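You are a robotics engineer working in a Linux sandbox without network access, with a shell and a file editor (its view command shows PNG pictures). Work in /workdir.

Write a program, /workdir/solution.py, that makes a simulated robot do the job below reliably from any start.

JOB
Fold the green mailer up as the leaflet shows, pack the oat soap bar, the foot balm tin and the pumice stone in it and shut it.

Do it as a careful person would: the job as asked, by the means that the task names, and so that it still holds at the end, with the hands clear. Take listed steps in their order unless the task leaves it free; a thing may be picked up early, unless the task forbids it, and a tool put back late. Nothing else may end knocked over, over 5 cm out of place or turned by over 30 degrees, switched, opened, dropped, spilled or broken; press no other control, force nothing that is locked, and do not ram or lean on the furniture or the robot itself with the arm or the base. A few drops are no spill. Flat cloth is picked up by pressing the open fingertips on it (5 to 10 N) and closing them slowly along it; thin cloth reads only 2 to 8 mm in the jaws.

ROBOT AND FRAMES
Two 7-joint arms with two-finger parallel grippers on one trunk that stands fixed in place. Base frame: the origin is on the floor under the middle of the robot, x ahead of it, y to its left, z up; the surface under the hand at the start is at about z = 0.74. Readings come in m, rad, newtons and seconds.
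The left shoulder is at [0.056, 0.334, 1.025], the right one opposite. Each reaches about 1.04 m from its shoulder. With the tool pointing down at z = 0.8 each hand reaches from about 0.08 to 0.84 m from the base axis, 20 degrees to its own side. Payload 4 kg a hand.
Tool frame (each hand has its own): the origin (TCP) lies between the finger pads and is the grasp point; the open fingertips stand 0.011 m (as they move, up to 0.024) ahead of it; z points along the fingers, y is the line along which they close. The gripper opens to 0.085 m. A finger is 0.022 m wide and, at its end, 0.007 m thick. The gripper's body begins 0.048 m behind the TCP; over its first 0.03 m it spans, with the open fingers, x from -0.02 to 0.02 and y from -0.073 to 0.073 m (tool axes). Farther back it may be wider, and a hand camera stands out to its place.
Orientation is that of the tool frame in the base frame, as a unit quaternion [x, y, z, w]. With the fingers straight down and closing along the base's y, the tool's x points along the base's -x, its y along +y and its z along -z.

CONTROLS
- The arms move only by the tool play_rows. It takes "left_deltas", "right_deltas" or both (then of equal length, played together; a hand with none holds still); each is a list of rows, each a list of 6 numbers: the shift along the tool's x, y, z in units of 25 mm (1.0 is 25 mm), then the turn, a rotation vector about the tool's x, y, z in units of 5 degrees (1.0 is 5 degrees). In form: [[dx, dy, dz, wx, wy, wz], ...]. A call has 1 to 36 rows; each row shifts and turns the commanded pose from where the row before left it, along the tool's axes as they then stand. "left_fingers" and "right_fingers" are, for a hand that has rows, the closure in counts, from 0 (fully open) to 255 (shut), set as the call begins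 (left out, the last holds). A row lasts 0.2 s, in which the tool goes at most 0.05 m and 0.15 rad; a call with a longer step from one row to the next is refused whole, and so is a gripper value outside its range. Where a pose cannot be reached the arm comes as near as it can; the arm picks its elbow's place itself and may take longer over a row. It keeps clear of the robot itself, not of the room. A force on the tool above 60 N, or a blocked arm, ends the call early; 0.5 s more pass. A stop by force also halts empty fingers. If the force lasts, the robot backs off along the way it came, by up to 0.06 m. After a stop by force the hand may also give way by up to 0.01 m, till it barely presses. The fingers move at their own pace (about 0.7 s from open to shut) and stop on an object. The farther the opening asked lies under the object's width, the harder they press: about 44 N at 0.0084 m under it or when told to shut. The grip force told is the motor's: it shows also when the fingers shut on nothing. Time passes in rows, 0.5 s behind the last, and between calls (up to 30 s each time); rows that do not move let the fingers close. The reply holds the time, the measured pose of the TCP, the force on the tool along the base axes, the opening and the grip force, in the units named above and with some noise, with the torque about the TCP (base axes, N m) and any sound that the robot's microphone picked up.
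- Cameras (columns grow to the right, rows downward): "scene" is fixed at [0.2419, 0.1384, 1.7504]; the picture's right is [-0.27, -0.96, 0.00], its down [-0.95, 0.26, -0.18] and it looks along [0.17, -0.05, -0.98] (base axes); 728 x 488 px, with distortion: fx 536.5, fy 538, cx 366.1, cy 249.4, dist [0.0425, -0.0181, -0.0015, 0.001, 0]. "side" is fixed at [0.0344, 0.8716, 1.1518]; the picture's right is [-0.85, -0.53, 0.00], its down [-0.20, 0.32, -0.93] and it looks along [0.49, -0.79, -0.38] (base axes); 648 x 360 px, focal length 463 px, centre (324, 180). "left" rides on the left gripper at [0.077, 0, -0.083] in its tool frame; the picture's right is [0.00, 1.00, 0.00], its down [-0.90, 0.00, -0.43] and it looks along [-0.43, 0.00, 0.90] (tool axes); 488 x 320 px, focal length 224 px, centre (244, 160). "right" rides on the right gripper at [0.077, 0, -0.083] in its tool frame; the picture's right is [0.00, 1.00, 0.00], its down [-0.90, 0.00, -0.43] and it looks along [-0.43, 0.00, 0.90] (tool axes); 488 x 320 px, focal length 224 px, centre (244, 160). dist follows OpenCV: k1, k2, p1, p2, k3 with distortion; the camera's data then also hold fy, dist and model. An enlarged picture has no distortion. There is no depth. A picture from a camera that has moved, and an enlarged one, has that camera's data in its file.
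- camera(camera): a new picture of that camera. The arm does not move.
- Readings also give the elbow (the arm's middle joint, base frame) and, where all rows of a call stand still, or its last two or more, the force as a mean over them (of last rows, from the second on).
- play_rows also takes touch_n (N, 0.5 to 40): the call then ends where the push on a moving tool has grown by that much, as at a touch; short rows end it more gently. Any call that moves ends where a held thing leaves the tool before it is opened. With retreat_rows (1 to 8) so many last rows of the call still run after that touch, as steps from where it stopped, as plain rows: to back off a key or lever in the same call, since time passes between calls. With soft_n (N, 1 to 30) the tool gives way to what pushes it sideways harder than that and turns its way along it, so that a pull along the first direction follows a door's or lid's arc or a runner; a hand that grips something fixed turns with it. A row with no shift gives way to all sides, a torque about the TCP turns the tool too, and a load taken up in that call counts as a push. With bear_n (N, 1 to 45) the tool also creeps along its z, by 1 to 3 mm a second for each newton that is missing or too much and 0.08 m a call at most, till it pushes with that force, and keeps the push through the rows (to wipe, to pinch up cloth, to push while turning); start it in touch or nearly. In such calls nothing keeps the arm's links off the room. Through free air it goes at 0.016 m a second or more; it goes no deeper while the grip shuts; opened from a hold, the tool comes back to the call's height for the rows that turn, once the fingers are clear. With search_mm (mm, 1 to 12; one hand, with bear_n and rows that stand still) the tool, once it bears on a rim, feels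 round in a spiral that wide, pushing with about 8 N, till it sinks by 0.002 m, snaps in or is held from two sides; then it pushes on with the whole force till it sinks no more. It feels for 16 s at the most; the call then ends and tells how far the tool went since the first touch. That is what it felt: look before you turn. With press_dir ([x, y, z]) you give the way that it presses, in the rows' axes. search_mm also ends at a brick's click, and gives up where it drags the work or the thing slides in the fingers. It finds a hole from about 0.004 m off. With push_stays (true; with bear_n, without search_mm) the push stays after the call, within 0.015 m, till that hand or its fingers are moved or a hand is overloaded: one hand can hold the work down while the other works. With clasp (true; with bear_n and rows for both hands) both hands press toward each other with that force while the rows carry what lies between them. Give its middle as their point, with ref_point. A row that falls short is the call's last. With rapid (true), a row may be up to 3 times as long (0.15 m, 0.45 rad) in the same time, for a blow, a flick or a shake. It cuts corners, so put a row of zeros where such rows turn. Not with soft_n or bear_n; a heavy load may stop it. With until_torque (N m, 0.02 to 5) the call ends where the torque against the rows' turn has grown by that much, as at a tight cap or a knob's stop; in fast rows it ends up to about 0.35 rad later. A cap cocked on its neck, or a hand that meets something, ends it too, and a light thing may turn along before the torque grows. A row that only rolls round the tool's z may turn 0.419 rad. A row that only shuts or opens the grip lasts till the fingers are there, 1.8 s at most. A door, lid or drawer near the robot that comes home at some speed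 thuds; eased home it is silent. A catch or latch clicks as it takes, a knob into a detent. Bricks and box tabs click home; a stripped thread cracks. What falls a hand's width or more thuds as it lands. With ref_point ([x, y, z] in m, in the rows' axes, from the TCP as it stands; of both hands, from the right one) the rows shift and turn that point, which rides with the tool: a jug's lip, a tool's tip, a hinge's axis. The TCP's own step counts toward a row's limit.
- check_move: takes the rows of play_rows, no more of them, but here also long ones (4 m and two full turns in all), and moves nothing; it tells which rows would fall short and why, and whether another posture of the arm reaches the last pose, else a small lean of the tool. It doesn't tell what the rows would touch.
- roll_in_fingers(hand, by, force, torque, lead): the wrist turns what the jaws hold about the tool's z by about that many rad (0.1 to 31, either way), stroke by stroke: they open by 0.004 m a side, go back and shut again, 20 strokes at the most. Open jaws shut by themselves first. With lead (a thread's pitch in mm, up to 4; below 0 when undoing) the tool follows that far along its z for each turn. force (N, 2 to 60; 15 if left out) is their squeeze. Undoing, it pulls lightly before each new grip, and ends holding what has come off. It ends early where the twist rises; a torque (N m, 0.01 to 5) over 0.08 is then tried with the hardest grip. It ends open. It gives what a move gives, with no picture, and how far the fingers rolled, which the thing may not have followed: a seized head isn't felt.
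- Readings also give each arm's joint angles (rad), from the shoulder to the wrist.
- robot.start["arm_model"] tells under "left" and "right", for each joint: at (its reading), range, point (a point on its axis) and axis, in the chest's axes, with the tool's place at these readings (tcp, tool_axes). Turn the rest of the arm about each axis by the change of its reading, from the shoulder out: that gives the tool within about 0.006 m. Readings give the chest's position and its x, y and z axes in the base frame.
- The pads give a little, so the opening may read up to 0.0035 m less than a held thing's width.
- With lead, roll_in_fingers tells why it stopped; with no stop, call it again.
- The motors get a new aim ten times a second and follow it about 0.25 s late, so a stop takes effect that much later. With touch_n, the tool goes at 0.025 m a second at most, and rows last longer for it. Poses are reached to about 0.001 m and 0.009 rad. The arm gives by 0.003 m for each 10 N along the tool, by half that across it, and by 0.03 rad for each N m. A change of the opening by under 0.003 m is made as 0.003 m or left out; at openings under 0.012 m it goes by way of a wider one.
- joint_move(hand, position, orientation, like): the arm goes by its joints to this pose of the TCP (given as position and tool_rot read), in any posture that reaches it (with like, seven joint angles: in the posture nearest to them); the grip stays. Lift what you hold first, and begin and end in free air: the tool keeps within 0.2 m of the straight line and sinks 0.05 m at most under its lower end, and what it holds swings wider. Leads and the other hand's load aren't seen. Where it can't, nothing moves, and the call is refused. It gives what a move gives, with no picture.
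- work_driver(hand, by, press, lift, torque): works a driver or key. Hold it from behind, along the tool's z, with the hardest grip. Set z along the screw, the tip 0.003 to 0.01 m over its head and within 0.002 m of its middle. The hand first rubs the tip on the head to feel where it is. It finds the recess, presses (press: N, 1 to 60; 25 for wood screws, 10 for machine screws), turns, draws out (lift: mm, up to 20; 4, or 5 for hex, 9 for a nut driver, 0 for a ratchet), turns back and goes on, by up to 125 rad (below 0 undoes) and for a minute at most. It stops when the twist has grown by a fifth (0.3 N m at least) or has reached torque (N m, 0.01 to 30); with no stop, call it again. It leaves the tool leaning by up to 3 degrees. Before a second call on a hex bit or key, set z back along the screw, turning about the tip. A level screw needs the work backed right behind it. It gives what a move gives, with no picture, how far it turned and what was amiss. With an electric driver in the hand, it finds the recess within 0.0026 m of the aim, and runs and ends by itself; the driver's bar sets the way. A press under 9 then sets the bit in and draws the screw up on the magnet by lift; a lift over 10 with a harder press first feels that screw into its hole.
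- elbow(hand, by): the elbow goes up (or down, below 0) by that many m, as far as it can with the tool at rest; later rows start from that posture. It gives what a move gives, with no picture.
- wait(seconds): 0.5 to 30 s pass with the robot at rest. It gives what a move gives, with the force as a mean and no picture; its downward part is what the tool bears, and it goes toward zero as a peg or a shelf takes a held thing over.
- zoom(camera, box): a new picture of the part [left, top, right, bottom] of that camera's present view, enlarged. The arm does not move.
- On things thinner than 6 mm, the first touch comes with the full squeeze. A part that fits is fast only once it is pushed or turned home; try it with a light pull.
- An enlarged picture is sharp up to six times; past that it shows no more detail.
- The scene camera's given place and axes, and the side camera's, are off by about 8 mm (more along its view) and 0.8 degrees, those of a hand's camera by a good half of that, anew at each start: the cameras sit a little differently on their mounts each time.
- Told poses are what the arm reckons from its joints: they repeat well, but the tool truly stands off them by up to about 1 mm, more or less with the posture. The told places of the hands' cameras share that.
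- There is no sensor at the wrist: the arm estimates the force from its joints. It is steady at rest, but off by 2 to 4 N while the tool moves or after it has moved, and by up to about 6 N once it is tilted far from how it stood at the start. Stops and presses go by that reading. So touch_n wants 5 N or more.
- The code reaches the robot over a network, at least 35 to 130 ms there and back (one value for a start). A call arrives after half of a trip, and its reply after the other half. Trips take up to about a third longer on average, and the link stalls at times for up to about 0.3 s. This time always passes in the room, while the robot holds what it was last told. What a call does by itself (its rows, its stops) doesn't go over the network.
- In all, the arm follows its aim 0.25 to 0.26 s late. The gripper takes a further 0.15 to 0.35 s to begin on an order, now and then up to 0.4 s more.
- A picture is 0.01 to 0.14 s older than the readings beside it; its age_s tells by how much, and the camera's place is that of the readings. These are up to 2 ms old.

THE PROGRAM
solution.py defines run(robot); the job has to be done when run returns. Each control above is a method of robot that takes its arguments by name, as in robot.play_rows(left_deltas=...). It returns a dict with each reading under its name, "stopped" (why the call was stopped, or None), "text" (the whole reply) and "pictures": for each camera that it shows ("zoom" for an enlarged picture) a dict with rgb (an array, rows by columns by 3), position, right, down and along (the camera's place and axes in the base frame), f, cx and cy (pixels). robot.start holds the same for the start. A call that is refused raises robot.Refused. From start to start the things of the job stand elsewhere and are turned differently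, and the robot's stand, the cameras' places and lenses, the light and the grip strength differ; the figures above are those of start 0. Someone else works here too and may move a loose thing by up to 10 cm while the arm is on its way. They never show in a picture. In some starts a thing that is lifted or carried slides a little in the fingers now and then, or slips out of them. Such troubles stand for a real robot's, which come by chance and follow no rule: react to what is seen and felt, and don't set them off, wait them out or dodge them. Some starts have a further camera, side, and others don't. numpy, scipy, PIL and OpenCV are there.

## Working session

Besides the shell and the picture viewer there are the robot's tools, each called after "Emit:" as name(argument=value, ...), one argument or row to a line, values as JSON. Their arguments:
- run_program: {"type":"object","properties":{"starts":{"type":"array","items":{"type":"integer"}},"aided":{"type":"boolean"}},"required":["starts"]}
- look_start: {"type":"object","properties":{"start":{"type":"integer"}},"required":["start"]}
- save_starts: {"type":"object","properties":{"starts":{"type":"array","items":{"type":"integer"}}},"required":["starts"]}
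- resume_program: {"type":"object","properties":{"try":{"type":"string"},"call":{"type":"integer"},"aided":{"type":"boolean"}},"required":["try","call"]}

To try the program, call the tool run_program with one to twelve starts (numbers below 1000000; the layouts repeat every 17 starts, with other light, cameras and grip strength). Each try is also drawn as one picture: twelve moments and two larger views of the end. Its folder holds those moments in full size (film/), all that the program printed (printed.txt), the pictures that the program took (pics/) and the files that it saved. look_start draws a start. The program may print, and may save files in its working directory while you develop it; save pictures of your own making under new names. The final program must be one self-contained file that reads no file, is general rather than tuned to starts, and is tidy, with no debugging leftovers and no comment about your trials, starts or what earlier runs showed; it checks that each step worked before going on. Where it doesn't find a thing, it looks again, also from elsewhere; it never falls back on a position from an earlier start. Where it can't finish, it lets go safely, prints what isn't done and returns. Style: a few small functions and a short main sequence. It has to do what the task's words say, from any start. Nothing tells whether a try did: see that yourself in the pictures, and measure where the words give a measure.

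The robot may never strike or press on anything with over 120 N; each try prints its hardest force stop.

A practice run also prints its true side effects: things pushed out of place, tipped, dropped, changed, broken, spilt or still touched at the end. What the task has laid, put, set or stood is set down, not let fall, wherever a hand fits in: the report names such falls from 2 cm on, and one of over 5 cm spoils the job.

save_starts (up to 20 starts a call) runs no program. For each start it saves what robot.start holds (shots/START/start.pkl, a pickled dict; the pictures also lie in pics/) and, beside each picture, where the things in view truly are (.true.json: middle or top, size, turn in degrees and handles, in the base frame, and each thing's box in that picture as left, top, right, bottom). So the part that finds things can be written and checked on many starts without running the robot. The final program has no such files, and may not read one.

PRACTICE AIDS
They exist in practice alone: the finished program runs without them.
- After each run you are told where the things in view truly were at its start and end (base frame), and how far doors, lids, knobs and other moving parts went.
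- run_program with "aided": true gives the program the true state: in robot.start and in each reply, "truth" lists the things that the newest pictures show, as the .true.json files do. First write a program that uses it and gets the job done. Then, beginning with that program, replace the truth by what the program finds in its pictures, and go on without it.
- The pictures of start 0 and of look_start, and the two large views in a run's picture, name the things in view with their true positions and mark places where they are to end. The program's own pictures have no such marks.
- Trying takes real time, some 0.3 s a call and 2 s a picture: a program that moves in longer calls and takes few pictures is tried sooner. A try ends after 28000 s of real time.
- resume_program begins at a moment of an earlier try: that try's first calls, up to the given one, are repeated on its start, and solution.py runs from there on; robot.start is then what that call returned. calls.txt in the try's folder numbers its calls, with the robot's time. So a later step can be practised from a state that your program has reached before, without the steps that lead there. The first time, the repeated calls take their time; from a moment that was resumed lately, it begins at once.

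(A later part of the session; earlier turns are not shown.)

```bash
cd /workdir; cat dev/lg.sh; dev/lg.sh | sed -n '9,20p;28,44p'; dev/lg.sh 036 'pack' | cut -c1-130 | tail -n +14
```

```text
#!/bin/bash
# lg.sh [run] [from-pattern] [lines]: log of a run (default: the last)
d=$(ls -d /workdir/runs/${1:-*}* | tail -1); sed -n "/${2:-.}/,\$p" $d/log.txt | grep -v ELBOW | sed -E 's/ [a-z_]+:([0-9]+) / :\1 /; s/^\[([0-9]+)\] [0-9]+s/\1/; s/ \| box/ |/' | cut -c1-${W:-190} | head -${3:-200}
139 :825 |l [-224,-5,23] F[-2,3,2] g0/19 | 440,218,-90 back=87 front=90 Li=1 Lo=23 Lt=1 lid=1 Rbe=90 Rfe=90
140 :826 |l [-127,-5,86] F[-2,2,-2] g0/19 | 441,217,-90 front=90 Lbe=86 Lfe=88 Li=4 Lo=67 Lt=5 Rbe=90 Rfe=90 Ro=1
141 :827 |l [-124,-5,87] F[-1,2,-1] g54/0 | 441,217,-90 front=90 Lbe=89 Lfe=89 Li=4 Lo=84 Lt=5 Rbe=90 Rfe=90
142 :828 |l [-68,-5,34] F[2,0,3] g54/1 | 440,217,-90 back=86 front=90 Lbe=90 Lfe=90 Li=25 Lo=90 Lt=99 Rbe=90 Rfe=90
143 :829 |l [-72,-5,24] F[4,2,2] g42/1 | 441,218,-90 back=86 front=90 Lbe=90 Lfe=90 Li=41 Lo=90 Lt=99 Rbe=89 Rfe=89
144 :830 |l [-78,-6,16] F[5,2,1] g27/0 | 441,218,-90 front=90 Lbe=90 Lfe=90 Li=60 Lo=90 Lt=99 Rbe=89 Rfe=89
145 :834 |l [-81,-5,16] F[5,1,6] g23/16 | 441,220,-91 front=90 Lbe=89 Lfe=89 Li=74 Lo=89 Lt=90 Rbe=88 Rfe=88
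146 :834 |l [-85,-5,16] F[4,0,10] g15/11 | 441,220,-91 front=90 Lbe=89 Lfe=89 Li=100 Lo=89 Lt=73 Rbe=88 Rfe=88
147 :834 |l [-86,-6,16] F[3,1,6] g9/14 | 441,218,-90 front=90 Lbe=90 Lfe=90 Li=110 Lo=90 Lt=70 Rbe=89 Rfe=89
148 :834 |l [-84,-6,16] F[1,0,1] g18/0 | 441,217,-90 front=90 Lbe=90 Lfe=90 Li=102 Lo=90 Lt=78 Rbe=90 Rfe=89
149 :834 |l [-86,-5,16] F[2,0,0] g11/0 | 441,218,-90 front=90 Lbe=90 Lfe=90 Li=101 Lo=90 Lt=78 Rbe=90 Rfe=89
150 :834 |l [-85,-5,16] F[2,0,1] g10/4 | 441,218,-90 front=90 Lbe=90 Lfe=90 Li=100 Lo=90 Lt=80 Rbe=90 Rfe=90
156 :805 |r [196,-8,91] F[-1,2,0] g66/0 | 441,218,-90 back=87 front=90 Lbe=90 Lfe=90 Li=99 Lo=90 Lt=81 lid=1
   LOOK[159] err 1.5,0.0,-0.3 q0.99 0.2s Rbe=93/81 Rfe=86/81 back=87/87 front=90/90 lid=1/1 tuck=4/-1
160 :808 |l [-88,-5,13] F[1,1,-2] g9/16 |r [196,-8,30] F[0,1,1] g66/0 | 441,219,-90 TILT6 back=87 front=90 Lbe=90 Lfe=90 Li=99 Lo=90 Lt=81 Rfe=81
161 :809 |r [165,-9,30] F[2,2,0] g66/0 | 441,219,-90 TILT6 front=90 Lbe=90 Lfe=90 Li=99 Lo=90 Lt=81 Rbe=81 Rfe=81
162 :810 |l [-86,-5,12] F[0,0,1] g9/16 | 441,218,-90 front=90 Lbe=90 Lfe=90 Li=99 Lo=90 Lt=81 Rbe=81 Rfe=81 Ri=4 Ro=8 Rt=4
163 :811 |r [210,-8,105] F[-2,0,-1] g66/0 | 441,218,-90 back=87 front=89 Lbe=90 Lfe=90 Li=99 Lo=90 Lt=81 lid=1 Ri=1 Rt=1
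   LOOK[165] err 1.7,0.0,-0.2 q0.97 0.4s Rbe=94/81 Rfe=86/81 Ri=0/1 Ro=21/8 Rt=5/1 back=86/87 front=90/89 lid=2/1 tuck=2/-1
166 :825 |r [223,-5,23] F[-2,0,1] g0/17 | 441,218,-90 back=87 front=89 Lbe=90 Lfe=90 Li=99 Lo=90 Lt=81 lid=1 Ri=1 Ro=22 Rt=1
167 :826 |r [126,-5,86] F[1,0,1] g0/17 | 441,218,-90 front=88 Lbe=90 Lfe=90 Li=99 Lo=90 Lt=81 Rbe=86 Rfe=87 Ri=4 Ro=66 Rt=5
168 :827 |r [124,-4,86] F[1,0,1] g54/0 | 441,218,-90 front=88 Lbe=90 Lfe=90 Li=99 Lo=90 Lt=81 Rbe=89 Rfe=89 Ri=4 Ro=83 Rt=5
169 :828 |r [67,-5,35] F[0,0,3] g54/0 | 441,218,-90 front=88 Lbe=90 Lfe=90 Li=99 Lo=90 Lt=81 Rbe=90 Rfe=90 Ri=25 Ro=90 Rt=99
170 :829 |r [70,-6,24] F[-2,0,1] g42/1 | 441,217,-90 back=87 front=88 Lbe=90 Lfe=90 Li=99 Lo=90 Lt=81 Rbe=90 Rfe=90 Ri=41 Ro=90 Rt=99
171 :830 |r [77,-5,16] F[-3,0,2] g28/1 | 441,218,-90 back=87 front=88 Lbe=90 Lfe=90 Li=99 Lo=90 Lt=81 Rbe=90 Rfe=90 Ri=61 Ro=90 Rt=99
172 :834 |r [80,-5,16] F[-6,0,3] g22/8 | 441,216,-90 front=88 Lbe=90 Lfe=90 Li=99 Lo=90 Lt=81 Rbe=89 Rfe=89 Ri=79 Ro=89 Rt=86
173 :834 |r [83,-5,16] F[-6,-1,3] g14/7 | 441,217,-90 front=88 Lbe=90 Lfe=90 Li=99 Lo=90 Lt=81 Rbe=89 Rfe=89 Ri=103 Ro=90 Rt=72
174 :834 |r [84,-4,15] F[-3,-1,3] g10/5 | 441,217,-90 front=88 Lbe=90 Lfe=90 Li=99 Lo=90 Lt=81 Rbe=90 Rfe=90 Ri=104 Ro=90 Rt=76
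175 :834 |r [82,-5,15] F[1,1,0] g17/0 | 441,218,-90 front=88 Lbe=90 Lfe=90 Li=99 Lo=90 Lt=81 Rbe=90 Rfe=90 Ri=101 Ro=90 Rt=79
209 :966 |r [13,4,35] F[2,0,1] g0/19 | 438,212,-90 back=89 front=89 Li=89 Lt=90 Rbe=90 Rfe=90 Ri=94 Ro=90 Rt=86
210 :967 |r [-18,4,10] F[0,0,1] g0/18 | 438,212,-90 back=89 front=89 Lbe=90 Lfe=90 Li=89 Lo=90 Lt=90 Ri=94 tuck=1
211 :968 |r [-9,4,91] F[0,0,1] g0/18 | 438,212,-90 back=90 front=89 Lbe=90 Lfe=90 Li=89 Lo=90 Lt=90 Rt=86 tuck=1
   LOOK[213] err 0.7,1.3,0.2 q0.73 0.2s lid=-1/0 tuck=2/1
214 :899 |r [417,15,180] F[-2,2,0] g85/0 | 438,212,-90 back=90 front=89 Lbe=90 Lfe=90 Li=89 Lo=90 Lt=90 tuck=1
   FIND[215] oat soap bar [ 384. -142.   65.] true [ 384. -143.  755.] -115.0 tilt0
216 :921 |r [386,-73,115] F[-1,2,2] g85/0 | 438,212,-90 back=90 front=89 Lbe=90 Lfe=90 Li=89 Lo=90 Lt=90 tuck=1
   FIND[217] oat soap bar [ 384. -141.   65.] true [ 384. -143.  755.] -115.0 tilt0
218 :927 |r [351,-57,53] F[-2,1,1] g62/0 | 438,212,-90 back=90 front=89 Lbe=90 Lfe=90 Li=89 Lo=90 Lt=90 tuck=1
219 :928 |r [351,-57,13] F[-2,1,2] g62/0 | 438,212,-90 back=90 front=89 Lbe=90 Lfe=90 Li=89 Lo=90 Lt=90 tuck=1
220 :929 |r [352,-57,11] F[-2,1,2] g43/11 | 438,212,-90 back=90 front=89 Lbe=90 Lfe=90 Li=89 Lo=90 Lt=90 tuck=1
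221 :931 |r [352,-57,46] F[0,0,-1] g43/11 | 438,212,-90 back=90 front=89 Lbe=90 Lfe=90 Li=89 Lo=90 Lt=90 tuck=1
222 :953 |r [22,-1,90] F[1,1,-1] g43/11 | 438,212,-90 back=90 front=89 Lbe=90 Lt=90 Ri=94 Ro=90 Rt=86 tuck=1
223 :953 |r [22,4,10] F[0,0,1] g43/11 | 438,212,-90 back=90 front=89 Li=89 Lt=90 Rbe=90 Ri=94 Ro=90 Rt=86 tuck=1
224 :956 |r [22,4,11] F[0,1,1] g48/0 | 438,212,-90 back=90 front=89 Li=89 Lt=90 Rbe=90 Ri=94 Ro=90 Rt=86 tuck=1
225 :957 |r [22,0,41] F[-1,1,-2] g48/0 | 438,212,-90 back=90 front=89 Lbe=90 Lt=90 Rbe=90 Ri=94 Ro=90 Rt=86 tuck=1
226 :966 |r [-15,4,35] F[1,0,1] g0/18 | 438,212,-90 back=90 front=89 Lbe=90 Lfe=90 Li=89 Lo=90 Lt=90 Ri=94 Rt=86
227 :967 |r [16,4,10] F[-1,1,1] g0/18 | 439,212,-90 back=90 front=89 Li=89 Lt=90 Rbe=90 Ri=94 Ro=90 Rt=86 tuck=1
228 :968 |r [5,4,91] F[-1,1,0] g0/19 | 439,212,-90 back=90 front=89 Lbe=90 Li=89 Lt=90 Ri=94 Rt=86 tuck=1
   LOOK[230] err 0.1,0.1,-0.7 q0.62 0.2s lid=5/0 tuck=-8/1
231 :899 |r [416,21,179] F[-1,0,1] g85/0 | 439,212,-90 back=90 front=89 Lbe=90 Lfe=90 Li=89 Lo=90 Lt=90 tuck=1
   FIND[232] foot balm tin [ 454. -176.    0.] true [ 455. -176.  754.] -115.0 tilt0
233 :921 |r [427,20,111] F[-1,1,1] g85/0 | 438,212,-90 back=90 front=89 Lbe=90 Lfe=90 Li=89 Lo=90 Lt=90 tuck=1
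   FIND[234] foot balm tin [ 454. -176.    0.] true [ 455. -176.  754.] -115.0 tilt0
235 :927 |r [387,19,59] F[1,1,3] g66/0 | 438,212,-90 back=90 front=89 Lbe=90 Lfe=90 Li=89 Lo=90 Lt=90 tuck=1
236 :928 |r [388,19,19] F[-1,0,2] g66/0 | 438,212,-90 back=90 front=89 Lbe=90 Lfe=90 Li=89 Lo=90 Lt=90 tuck=1
237 :929 |r [388,19,15] F[-1,0,2] g43/0 | 438,212,-90 back=90 front=89 Lbe=90 Lfe=90 Li=89 Lo=90 Lt=90 tuck=1
238 :934 |r [388,19,19] F[-1,0,2] g66/0 | 438,212,-90 back=90 front=89 Lbe=90 Lfe=90 Li=89 Lo=90 Lt=90 tuck=1
239 :935 |r [388,19,79] F[-1,0,1] g66/0 | 438,212,-90 back=90 front=89 Lbe=90 Lfe=90 Li=89 Lo=90 Lt=90 tuck=1
240 :921 |r [428,19,110] F[-2,0,0] g85/0 | 438,212,-90 back=90 front=89 Lbe=90 Lfe=90 Li=89 Lo=90 Lt=90 tuck=1
   FIND[241] foot balm tin [ 406. -139.    0.] true [ 406. -138.  754.] -115.0 tilt0
242 :921 |r [391,-30,111] F[0,1,1] g85/0 | 438,212,-90 back=90 front=89 Lbe=90 Lfe=90 Li=89 Lo=90 Lt=90 tuck=1
   FIND[243] foot balm tin [ 406. -139.    0.] true [ 406. -138.  754.] -115.0 tilt0
244 :927 |r [351,-30,59] F[0,1,0] g66/0 | 438,212,-90 back=90 front=90 Lbe=90 Lfe=90 Li=89 Lo=90 Lt=90 tuck=1
245 :928 |r [351,-30,19] F[-2,1,1] g66/0 | 438,212,-90 back=90 front=90 Lbe=90 Lfe=90 Li=89 Lo=90 Lt=90 tuck=1
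246 :929 |r [351,-30,15] F[-2,1,1] g48/19 | 438,212,-90 back=90 front=90 Lbe=90 Lfe=90 Li=89 Lo=90 Lt=90 tuck=1
247 :931 |r [351,-30,51] F[-1,1,0] g48/19 | 438,212,-90 back=90 front=90 Lbe=90 Lfe=90 Li=89 Lo=90 Lt=90 tuck=1
248 :953 |r [-1,-14,95] F[0,0,0] g48/18 | 439,212,-90 back=90 front=90 Lbe=90 Li=89 Lo=90 Lt=90 Ri=94 Rt=86
249 :953 |r [-1,-13,17] F[0,0,3] g48/19 | 440,211,-89 back=90 front=90 Lfe=90 Li=89 Lo=90 Lt=90 Ri=94 Ro=90 Rt=86
250 :956 |r [-1,-13,17] F[0,-1,0] g51/0 | 439,212,-89 back=89 front=89 Lfe=90 Li=89 Lo=90 Lt=90 lid=1 Ri=94 Ro=90 Rt=86
251 :957 |r [0,-17,98] F[-1,1,0] g52/0 | 439,211,-90 back=89 front=89 Lbe=90 Li=89 Lo=90 Lt=90 Ri=94 Rt=86 tuck=-1
   LOOK[253] err -1.5,-0.1,0.2 q0.84 0.2s lid=11/1 tuck=-8/-1
== bend_tuck
254 :1036 |r [3,83,204] F[0,2,0] g0/19 | 439,212,-90 back=89 front=89 Lbe=90 Lfe=90 Li=89 Lo=90 Lt=90 tuck=-1
255 :1037 |r [-10,13,152] F[0,2,4] g0/20 | 435,215,-93 back=90 Lbe=90 Lfe=90 Li=89 Lw=3 Lo=90 Lt=90 Rt=86 tuck=116
256 :1038 |r [61,1,241] F[-2,2,0] g0/20 | 438,213,-90 back=90 front=89 Lbe=90 Lfe=90 Li=89 Lo=90 Lt=90 tuck=57
257 :1039 |r [171,30,200] F[-1,-1,2] g0/20 | 438,212,-90 back=90 front=89 Lbe=90 Lfe=90 Li=89 Lo=90 Lt=90 tuck=57
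   LOOK[260] err 0.4,1.7,-0.6 q0.92 0.3s lid=1/0 tuck=55/57
== fold_wings
261 :1013 |r [151,96,134] F[-1,0,1] g36/0 | 438,212,-90 back=90 Lbe=90 Lfe=90 Li=89 Lo=90 Lt=90 Rt=86 tuck=57
263 :1015 |r [113,90,127] F[-1,0,0] g36/0 | 438,212,-90 Lbe=90 Lfe=90 Li=89 Lo=90 Lt=90 Rbe=90 Rt=86 tuck=57
264 :1017 |r [67,50,133] F[3,1,-1] g36/0 | 438,215,-91 Lbe=90 Li=89 Lw=2 Lo=90 Lt=90 Rbe=90 Ri=94 Rw=112 Rt=86 tuck=57
265 :1018 |r [69,48,133] F[1,1,0] g18/2 | 439,212,-90 Lbe=90 Li=89 Lo=90 Lt=90 Rbe=90 Ri=94 Rw=121 Rt=86 tuck=57
266 :1054 |r [75,48,134] F[2,1,0] g26/0 | 438,213,-90 Lbe=90 Li=89 Lo=90 Lt=90 Rbe=90 Rw=100 Ro=90 Rt=86 tuck=57
267 :1055 |r [123,47,134] F[0,1,1] g26/0 | 438,212,-90 Lbe=90 Li=89 Lo=90 Lt=90 Rbe=90 Rw=62 Ro=90 Rt=86 tuck=57
268 :1056 |r [122,22,192] F[-1,1,1] g32/0 | 438,212,-90 back=90 Lbe=90 Lfe=90 Li=89 Lo=90 Lt=90 Rw=62 Rt=86 tuck=57
   LOOK[270] err 0.9,2.4,-1.4 q0.92 0.2s Rw=66/62 lid=1/0 tuck=55/57
271 :1060 |r [44,35,182] F[1,0,1] g32/0 | 438,212,-90 back=90 Lbe=90 Lfe=90 Li=89 Lo=90 Lt=90 Rw=62 Rt=86 tuck=57
272 :1061 |r [43,34,182] F[1,0,1] g3/19 | 438,212,-90 back=90 Lbe=90 Lfe=90 Li=89 Lo=90 Lt=90 Rw=62 Rt=86 tuck=49
273 :1064 |l [-67,51,125] F[-3,1,2] g36/0 | 439,212,-90 back=90 Lbe=90 Lfe=90 Li=89 Lo=90 Lt=90 Rw=62 Rt=86 tuck=49
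274 :1065 |l [-152,54,126] F[-3,0,3] g36/0 | 439,212,-90 Lbe=90 Li=89 Lo=90 Lt=90 Rbe=90 Ri=94 Rw=62 Rt=86 tuck=49
   LOOK[276] err 1.7,0.7,0.1 q0.64 0.1s Rw=64/62 lid=0/0 tuck=49/49
277 :1013 |l [-151,96,133] F[-2,2,1] g36/0 | 439,212,-90 Lbe=90 Lo=90 Lt=90 Rbe=90 Ri=94 Rw=62 Ro=90 Rt=86 tuck=49
278 :1015 |l [-113,89,128] F[-3,4,2] g36/0 | 439,212,-90 Lbe=90 Li=89 Lo=90 Lt=90 Rbe=90 Ri=94 Rw=62 Rt=86 tuck=49
279 :1017 |l [-59,50,133] F[-7,1,3] g36/0 | 439,211,-91 back=90 Lbe=90 Lfe=90 Li=89 Lw=129 Lo=90 Lt=90 Rw=62 Rt=86 tuck=50
280 :1018 |l [-60,49,133] F[-3,3,4] g16/2 | 440,212,-91 back=90 Lbe=90 Lfe=90 Li=89 Lw=144 Lo=90 Lt=90 Rw=62 Rt=86 tuck=48
281 :1068 |r [44,33,182] F[1,2,1] g26/0 | 440,212,-91 back=90 Lbe=90 Lfe=90 Li=89 Lw=144 Lo=90 Lt=90 Rw=62 Rt=86 tuck=49
282 :1069 |r [122,48,134] F[0,1,1] g26/0 | 440,211,-91 Lbe=90 Li=89 Lw=144 Lo=90 Lt=90 lid=1 Rbe=90 Rw=62 Ro=90 Rt=86 tuck=49
    > right hand out of reach, approached as far as the arm can: row 1
   LOOK[285] err 1.5,0.3,-0.5 q0.98 0.2s Lw=156/144 Rw=64/62 lid=1/1 tuck=49/49
286 :1073 |r [98,48,133] F[-1,0,0] g26/0 | 441,211,-91 Lbe=90 Li=89 Lw=144 Lo=90 Lt=90 lid=1 Rbe=90 Rw=62 Ro=90 Rt=86 tuck=49
287 :1074 |r [71,48,133] F[3,0,-1] g26/0 | 441,212,-90 Lbe=90 Li=89 Lw=144 Lo=90 Lt=90 lid=1 Rbe=90 Ri=94 Rw=107 Rt=86 tuck=49
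288 :1075 |r [68,48,134] F[4,1,1] g17/2 | 441,212,-89 Lbe=90 Li=89 Lw=147 Lt=90 Rbe=90 Ri=94 Rw=117 Ro=90 Rt=86 tuck=49
    > stopped in row 3 (left hand): the held thing left the tool; the commanded pose is now the measured one
289 :1075 |r [67,48,133] F[4,1,3] g17/2 | 441,213,-89 Lbe=90 Li=89 Lw=147 Lt=90 lid=1 Rbe=90 Ri=94 Rw=117 Ro=90 Rt=86 tuck=49
== shut_lid
290 :1080 |l [-61,-5,103] F[-2,4,5] g15/2 |r [67,-6,103] F[1,0,3] g17/2 | 438,215,-90 Lfe=90 Li=89 Lw=150 Lo=90 Lt=90 lid=46 Rbe=9
291 :1081 |r [69,-5,103] F[1,0,-1] g24/0 | 437,215,-90 Lfe=90 Li=89 Lw=150 Lo=90 Lt=90 lid=45 Rbe=90 Ri=94 Rw=101 Ro=90 Rt=86
292 :1082 |r [140,-6,103] F[0,0,0] g24/0 | 437,215,-90 Lbe=90 Lfe=90 Li=89 Lw=150 Lo=90 Lt=90 lid=46 Rw=88 Ro=90 Rt=86 tuck=49
293 :1083 |r [40,-49,195] F[-1,0,0] g0/20 | 437,215,-90 back=91 front=89 Lbe=90 Lfe=90 Li=89 Lw=150 Lo=90 Lt=90 lid=45 Rw=88 tuck=
   LOOK[295] err 0.6,0.4,0.0 q0.83 0.3s Lw=155/150 Rw=88/88 lid=47/45 tuck=45/49
296 :1087 |r [-46,-58,156] F[1,0,2] g0/19 | 437,215,-90 back=91 front=89 Lbe=90 Lfe=90 Li=89 Lw=149 Lo=90 Lt=90 lid=45 Rw=88 tuck=
297 :1088 |r [-45,-50,98] F[-1,-4,1] g0/19 | 438,215,-90 back=91 front=90 Lbe=90 Lfe=90 Li=89 Lw=149 Lo=90 Lt=90 lid=45 Rw=88 tuck
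298 :1090 |l [-61,-15,83] F[-2,6,5] g16/3 |r [-43,-58,69] F[-2,-2,1] g0/19 | 446,223,-80 back=91 front=90 Lbe=90 Lfe=90 Li=89 Lw=1
299 :1091 |r [-15,-20,104] F[-1,0,4] g0/19 | 445,223,-80 front=89 Lbe=90 Lfe=90 Li=89 Lw=148 Lo=90 Lt=90 lid=66 Rw=88 Rt=86 tuck=1
300 :1092 |l [-64,-15,86] F[-4,2,1] g24/1 | 446,221,-81 front=89 Lbe=90 Lfe=90 Li=89 Lw=141 Lo=90 Lt=90 lid=66 Rw=88 Rt=86 tuck=10
301 :1093 |l [-144,-14,86] F[-1,3,2] g24/0 | 445,222,-81 front=89 Lbe=90 Lfe=90 Li=89 Lw=89 Lo=90 Lt=90 lid=67 Rw=88 Rt=86 tuck=10
302 :1094 |r [-15,-28,66] F[-1,1,5] g0/19 | 445,222,-81 front=89 Lbe=90 Lfe=90 Li=89 Lw=89 Lo=90 Lt=90 lid=89 Rw=89 Rt=86 tuck=91
303 :1095 |r [-16,-29,87] F[1,0,0] g0/20 | 445,222,-81 front=89 Lbe=90 Lfe=90 Li=89 Lw=89 Lo=90 Lt=90 lid=89 Rw=89 Rt=86 tuck=91
304 :1096 |l [-184,-14,146] F[-2,1,0] g24/0 |r [32,-62,162] F[-1,1,0] g85/0 | 445,222,-81 front=89 Li=89 Lw=89 Lo=90 Lt=90 lid=89 
   LOOK[306] err 2.0,0.9,-0.1 q0.84 0.3s lid=111/89 tuck=90/91
DONE
```

View /workdir/runs/036_start12/film.png

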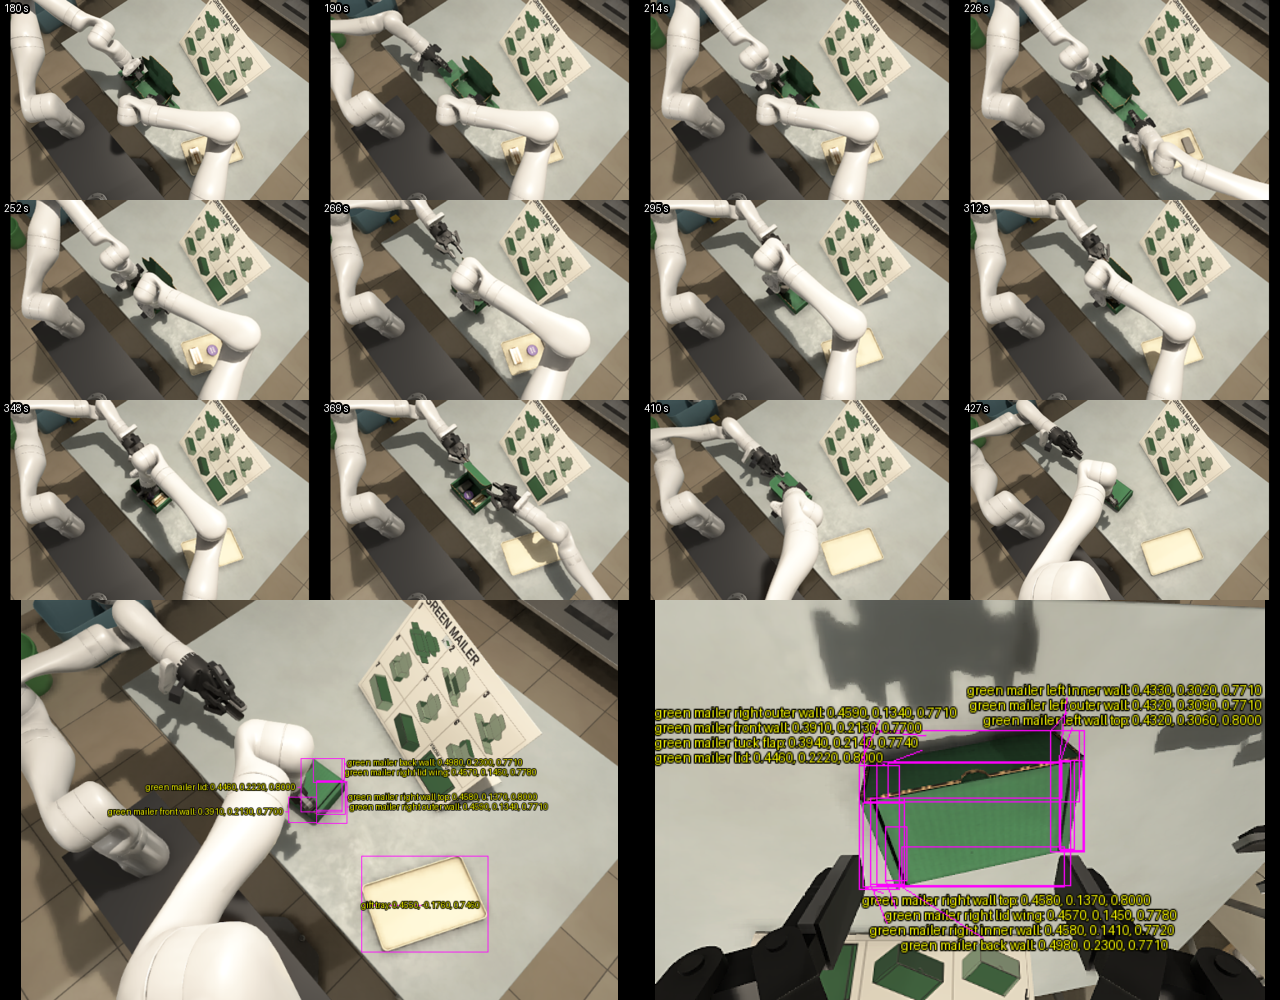

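```bash
cd /workdir; python3 dev/mk.py final; cp solution.py dev/sol036.py; W=260 dev/lg.sh 036 '^== shut_lid' 12 | sed -E 's/ (L|R)(fe|be|i|o|t)=[0-9]+//g'; dev/lg.sh 036 | grep -n -B1 -A1 heard | cut -c1-120
```

```text
== shut_lid
290 :1080 |l [-61,-5,103] F[-2,4,5] g15/2 |r [67,-6,103] F[1,0,3] g17/2 | 438,215,-90 Lw=150 lid=46 Rw=112
291 :1081 |r [69,-5,103] F[1,0,-1] g24/0 | 437,215,-90 Lw=150 lid=45 Rw=101
292 :1082 |r [140,-6,103] F[0,0,0] g24/0 | 437,215,-90 Lw=150 lid=46 Rw=88 tuck=49
293 :1083 |r [40,-49,195] F[-1,0,0] g0/20 | 437,215,-90 back=91 front=89 Lw=150 lid=45 Rw=88 tuck=49
   LOOK[295] err 0.6,0.4,0.0 q0.83 0.3s Lw=155/150 Rw=88/88 lid=47/45 tuck=45/49
296 :1087 |r [-46,-58,156] F[1,0,2] g0/19 | 437,215,-90 back=91 front=89 Lw=149 lid=45 Rw=88 tuck=49
297 :1088 |r [-45,-50,98] F[-1,-4,1] g0/19 | 438,215,-90 back=91 front=90 Lw=149 lid=45 Rw=88 tuck=108
298 :1090 |l [-61,-15,83] F[-2,6,5] g16/3 |r [-43,-58,69] F[-2,-2,1] g0/19 | 446,223,-80 back=91 front=90 Lw=148 lid=65 Rw=88 tuck=105
299 :1091 |r [-15,-20,104] F[-1,0,4] g0/19 | 445,223,-80 front=89 Lw=148 lid=66 Rw=88 tuck=104
300 :1092 |l [-64,-15,86] F[-4,2,1] g24/1 | 446,221,-81 front=89 Lw=141 lid=66 Rw=88 tuck=104
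301 :1093 |l [-144,-14,86] F[-1,3,2] g24/0 | 445,222,-81 front=89 Lw=89 lid=67 Rw=88 tuck=104
21-151 :834 |l [-83,-6,12] F[0,1,1] g17/0 | 441,217,-90 front=90 Lbe=90 Lfe=90 Li=99 Lo=90 Lt=80 Rbe=90 Rfe=90
22:    > heard: click, click
23-152 :834 |l [-85,-5,12] F[2,1,1] g11/0 | 441,218,-90 front=90 Lbe=90 Lfe=90 Li=99 Lo=90 Lt=80 Rbe=90 Rfe=90
--
46-177 :834 |r [84,-5,16] F[-3,0,1] g10/4 | 441,218,-90 front=89 Lbe=90 Lfe=90 Li=99 Lo=90 Lt=81 Rbe=90 Rfe=90 Ri=99 Ro=
47:    > heard: click, click
48-== finish_box
```

```bash
cd /workdir; ls runs/029*/; tail -22 runs/029*/printed.txt | cut -c1-220; tail -32 dev/sol029.py | cut -c1-200
```

```text
calls.txt
film
film.png
log.txt
pics
printed.txt
solution.py
[27] 271s over |r tip[  0.8 -11.5  91.7] F[ 2. -1. -1.] g48/17 | ![0. 2. 2.] -87 LWt=88 LiW=92 Llidwing=-1 LoW=90 RWt=87 RiW=92 bW=90 fW=89 tuck=-4
[28] 273s set |r tip[  0.6 -12.6  15.9] F[ 0. -2.  1.] g48/17 | ![1. 2. 2.] -87 LWt=88 LfE=90 LiW=92 Llidwing=-2 LoW=90 RWt=87 RiW=92 RoW=90 bW=90 fW=90
foot balm tin [ -4.  -18.8  14. ] 89.0 0
[33] 283s tuck bent |r tip[-10.3  14.1 149.6] F[-0.  1.  4.] g0/32 |l tip[-66.6  54.  123.7] F[-1.  2. -2.] g3/39 | ![-3. -4.  2.] -90 LWt=88 LiW=92 Llidwing=2 LoW=90 RWt=87 RiW=92 bW=90 fW=89 tuck=119
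[36] 286s tuck free |l tip[-66.5  54.5 123.8] F[-0.  2. -2.] g3/39 | ![-1. -1.  2.] -88 LWt=88 LiW=92 LoW=90 RWt=87 RbE=90 bW=89 fW=89 tuck=61
[38] 291s wing 80 |r tip[ 87.2  50.2 125.8] F[3. 3. 5.] g36/0 |l tip[-68.   54.8 123.8] F[-2.  1. -1.] g3/39 | ![-5. -5.  2.] -91 LWt=88 LiW=92 Llidwing=3 LoW=90 RWt=87 RbE=90 RiW=92 Rlidwing=54 RoW=90 tuck=61
[39] 293s wing 120 |r tip[ 67.2  51.9 132.4] F[3. 1. 1.] g36/1 |l tip[-68.1  56.2 124.3] F[-2.  3. -0.] g3/39 | ![-3.  0.  2.] -89 LWt=88 LiW=92 Llidwing=1 LoW=90 RWt=87 RbE=90 RiW=92 Rlidwing=115 RoW=90 tuck=61
[40] 294s wedge |r tip[ 67.5  49.5 133.5] F[ 1. -0.  3.] g17/2 |l tip[-67.2  55.6 124. ] F[-1.  5. -1.] g3/39 | ![0. 2. 2.] -87 LWt=88 LiW=92 LoW=90 RWt=87 RbE=90 RiW=92 Rlidwing=125 RoW=90 tuck=61
[42] 298s wing free |l tip[-66.3  55.1 123.9] F[ 1.  3. -2.] g3/39 | ![-1.  0.  2.] -88 LWt=88 LiW=92 LoW=90 RWt=87 RbE=90 Rlidwing=65 RoW=90 bW=90 tuck=61
[44] 303s tuck held |r tip[ 42.3  35.8 178.5] F[-1.  2.  4.] g3/38 |l tip[-66.4  55.1 123.9] F[ 0.  3. -2.] g3/39 | ![0. 0. 1.] -88 LWt=88 LiW=92 LoW=90 RWt=87 RbE=90 RiW=92 Rlidwing=64 bW=90 tuck=52
[48] 310s wing 80 |l tip[-87.2  47.9 125.8] F[-2.  2. -3.] g36/0 |r tip[ 43.5  36.2 178.8] F[2. 2. 4.] g3/38 | ![ 1. -1.  2.] -87 LWt=88 LiW=92 Llidwing=70 LoW=90 RWt=87 RbE=90 RiW=92 Rlidwing=64 bW=90 tuck=52
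[49] 312s wing 120 |l tip[-58.8  51.8 135. ] F[-3.  1. -3.] g36/0 |r tip[ 43.6  36.8 178.7] F[1. 3. 4.] g3/38 | ![ 1. -0.  2.] -88 LWt=88 LiW=92 Llidwing=129 LoW=90 RWt=87 RbE=90 RiW=92 Rlidwing=64 bW=90 tuck=52
[50] 313s wedge |l tip[-60.5  49.7 135. ] F[-2.  1. -2.] g14/1 |r tip[ 43.   35.9 178.3] F[0. 3. 3.] g3/38 | ![0. 2. 2.] -88 LWt=88 LiW=92 Llidwing=143 LoW=90 RWt=87 RbE=90 RiW=92 Rlidwing=64 bW=90 lid=2 tuck=50
[54] 321s both |l tip[-61.5  50.4 135.1] F[-4.  3. -2.] g15/1 |r tip[ 68.6  50.5 133.3] F[1. 1. 3.] g16/2 | ![0. 4. 1.] -87 LWt=88 LiW=92 Llidwing=143 LoW=90 RWt=87 RbE=90 RiW=92 Rlidwing=123 RoW=90 lid=1 tuck=50
[55] 324s 50 |l tip[-61.2  -6.3 104. ] F[-2.  2. -1.] g15/2 |r tip[ 67.6  -6.5 102.8] F[1. 2. 6.] g17/2 | ![-1.  0.  1.] -87 LWt=88 LiW=92 Llidwing=146 LoW=90 RWt=87 RbE=90 RfE=90 RiW=92 Rlidwing=122 RoW=90 lid=47
[57] 326s wing out |l tip[-61.   -6.3 104.5] F[-2.  2.  1.] g15/3 | ![-1.  0.  1.] -87 LWt=88 LiW=92 Llidwing=145 LoW=90 RWt=87 RfE=90 RiW=92 Rlidwing=88 RoW=90 lid=47 tuck=50
[59] 334s tuck |r tip[-32.3 -45.   96.7] F[ 2. -2.  2.] g0/35 |l tip[-61.9  -4.4 104.2] F[-2.  4. -1.] g15/2 | ![-4. 11.  1.] -78 LWt=88 LiW=92 Llidwing=143 LoW=90 RWt=87 RfE=90 Rlidwing=88 bW=91 fW=89 lid=47 tuck=108
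[60] 336s 68 |l tip[-61.1 -15.9  83.5] F[-2.  7. -0.] g15/3 |r tip[-31.  -52.6  68.7] F[ 1. -1.  1.] g0/36 | ![-6. 13.  2.] -75 LWt=88 LiW=92 Llidwing=143 LoW=90 RWt=87 RfE=90 Rlidwing=88 bW=91 fW=89 lid=65 tuck=104
[62] 339s on lid |r tip[-14.3 -16.7 102.3] F[-0.  2.  4.] g0/35 | ![-6. 13.  2.] -75 LWt=88 LiW=92 Llidwing=144 LoW=90 RWt=87 RfE=90 Rlidwing=88 bW=91 fW=89 lid=66 tuck=104
[64] 342s left out |r tip[-14.2 -17.4 100.4] F[-0.  2.  3.] g0/35 | ![-5. 13.  2.] -76 LWt=88 LiW=92 Llidwing=88 LoW=90 RWt=87 RfE=90 Rlidwing=88 bW=91 fW=89 lid=68 tuck=104
[65] 344s shut |r tip[-14.  -25.4  63.9] F[-1.  1.  2.] g0/36 | ![-5. 12.  1.] -75 LWt=88 LiW=92 Llidwing=89 LoW=90 RWt=87 RfE=90 RiW=92 Rlidwing=89 fW=89 lid=90 tuck=90
[67] 349s off | ![-5. 12.  1.] -75 LWt=88 LiW=92 Llidwing=89 LoW=90 RWt=87 RfE=90 Rlidwing=89 bW=91 fW=89 lid=90 tuck=90
    b.hint('Llidwing lid'); b.go(L,gap=36,still=2); b.go(L,[onlid(b,-1,0,150,65,0,TIP)])
    wing(b,-1,[])
    b.hint('tuck'); b.go(R_,gap=26,still=2); b.go(R_,b.sweep(R_,T(120),FP(b,1,120,19,26),FP(b,1,95,19,26))); b.hint('Rlidwing lid')
    b.go(R_,[FP(b,1,68,19,26)],step=8); b.go(R_,[wedge(b,1)],16,still=3); b.show('both',L,R_)
    b.hint('lid Llidwing Rlidwing tuck')
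    b.play(left=[wedge(b,-1,th) for th in range(5,51,5)],right=[wedge(b,1,th) for th in range(5,51,5)]); b.hint('lid Llidwing Rlidwing',lid=50); b.show('50',L,R_)
    b.go(R_,[FP(b,1,68,17,24,th=50)],24,still=1); b.go(R_,[FP(b,1,84,17,24,th=50),FP(b,1,100,17,24,th=50),FP(b,1,140,17,24,th=50)],step=14); b.hint('lid Llidwing',Rlidwing=90); b.show('wing out',L)
    b.go(R_,b.sweep(R_,b.W((135,-55,170),SIDE),b.W((40,-50,195),SIDE),ontuck(b,50,45,38,25)),0); b.hint('lid Llidwing tuck')
    b.go(R_,[ontuck(b,50,p,r) for p,r in((55,38),(70,37),(85,35),(100,32),(114,28))],step=10); b.show('tuck',R_,L); b.hint('lid Llidwing tuck',tuck=114)
    T=(54,58,62,65,68); b.play(left=[wedge(b,-1,th) for th in T],right=[ontuck(b,th,114,26) for th in T]); b.hint('lid Llidwing tuck',lid=68); b.show('68',L,R_); b.call('camera',camera='right')
    Ld=lambda th,off:b.W((-10,54.1-92*sind(th)+(1.5+off)*cosd(th),59.4+92*cosd(th)+(1.5+off)*sind(th)),SIDE,touching(SIDE,np.array([0,0,1])))
    b.go(R_,[ontuck(b,68,105,26,12),ontuck(b,68,105,-20,12),Ld(68,15),Ld(68,0)],step=15); b.show('on lid',R_)
    b.go(L,[FP(b,-1,60,13,24,th=68)],24,still=1); b.go(L,[FP(b,-1,x,13,24,th=68) for x in(84,100,140)],step=14); b.show('left out',R_)
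    b.go(R_,[Ld(th,0) for th in(72,76,80,84,88,91)],step=8); b.show('shut',R_)
    b.go(R_,[Ld(90,50)],step=10); b.call('wait',seconds=2); b.show('off'); b.look(c=(0,0,50),half=130); b.call('camera',camera='right')
def main(b,dry):
    b.frame()
    if dry:
        b.posture(L,b.W((-150,0,200),ori(180))); b.posture(R_,b.W((150,0,200),ori(0)))
        square_up(b,[(-97,-5,4)]); back_lift(b); back_raise(b)
        slide_back(b); front_wall(b)
        ears(b,1,{R_:[b.up(R_,(30,-10,10))],L:[b.up(L,(0,0,15))]})
        ears(b,-1,{L:[b.up(L,(-30,-10,50)),b.W((-160,-40,90),ori(200,10,-35))],R_:[b.W((110,-5,110),ori(-30,10,22))]})
        vpress(b); pinch_ears(b)
        b.keep='RfE RbE'
        side_scoop(b,-1,[b.up(L,(-12,-12,50))]); roll(b,-1); right_side(b)
        press_tops(b); hold_lid(b,-1,[b.W((-170,-20,110),ori(120,15,-20))])
    else: b.restore(CMD); b.call('camera',camera='scene')
    b.hint(''); pack(b); shut(b)

CMD={'left': [[491.0398418043774, 320.57578418825693, 872.6768874684811], [[0.011936330864182911, -0.9993908270190957, 0.03279479952048241], [-0.3418117938954296, -0.034899496702501004, -0.93912018543
Q0={'left': [-1.222, 1.581, -1.395, 1.602, 0.323, 1.122, 1.6], 'right': [0.538, 1.016, -1.019, 1.314, 1.126, 1.279, 1.52]}
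```

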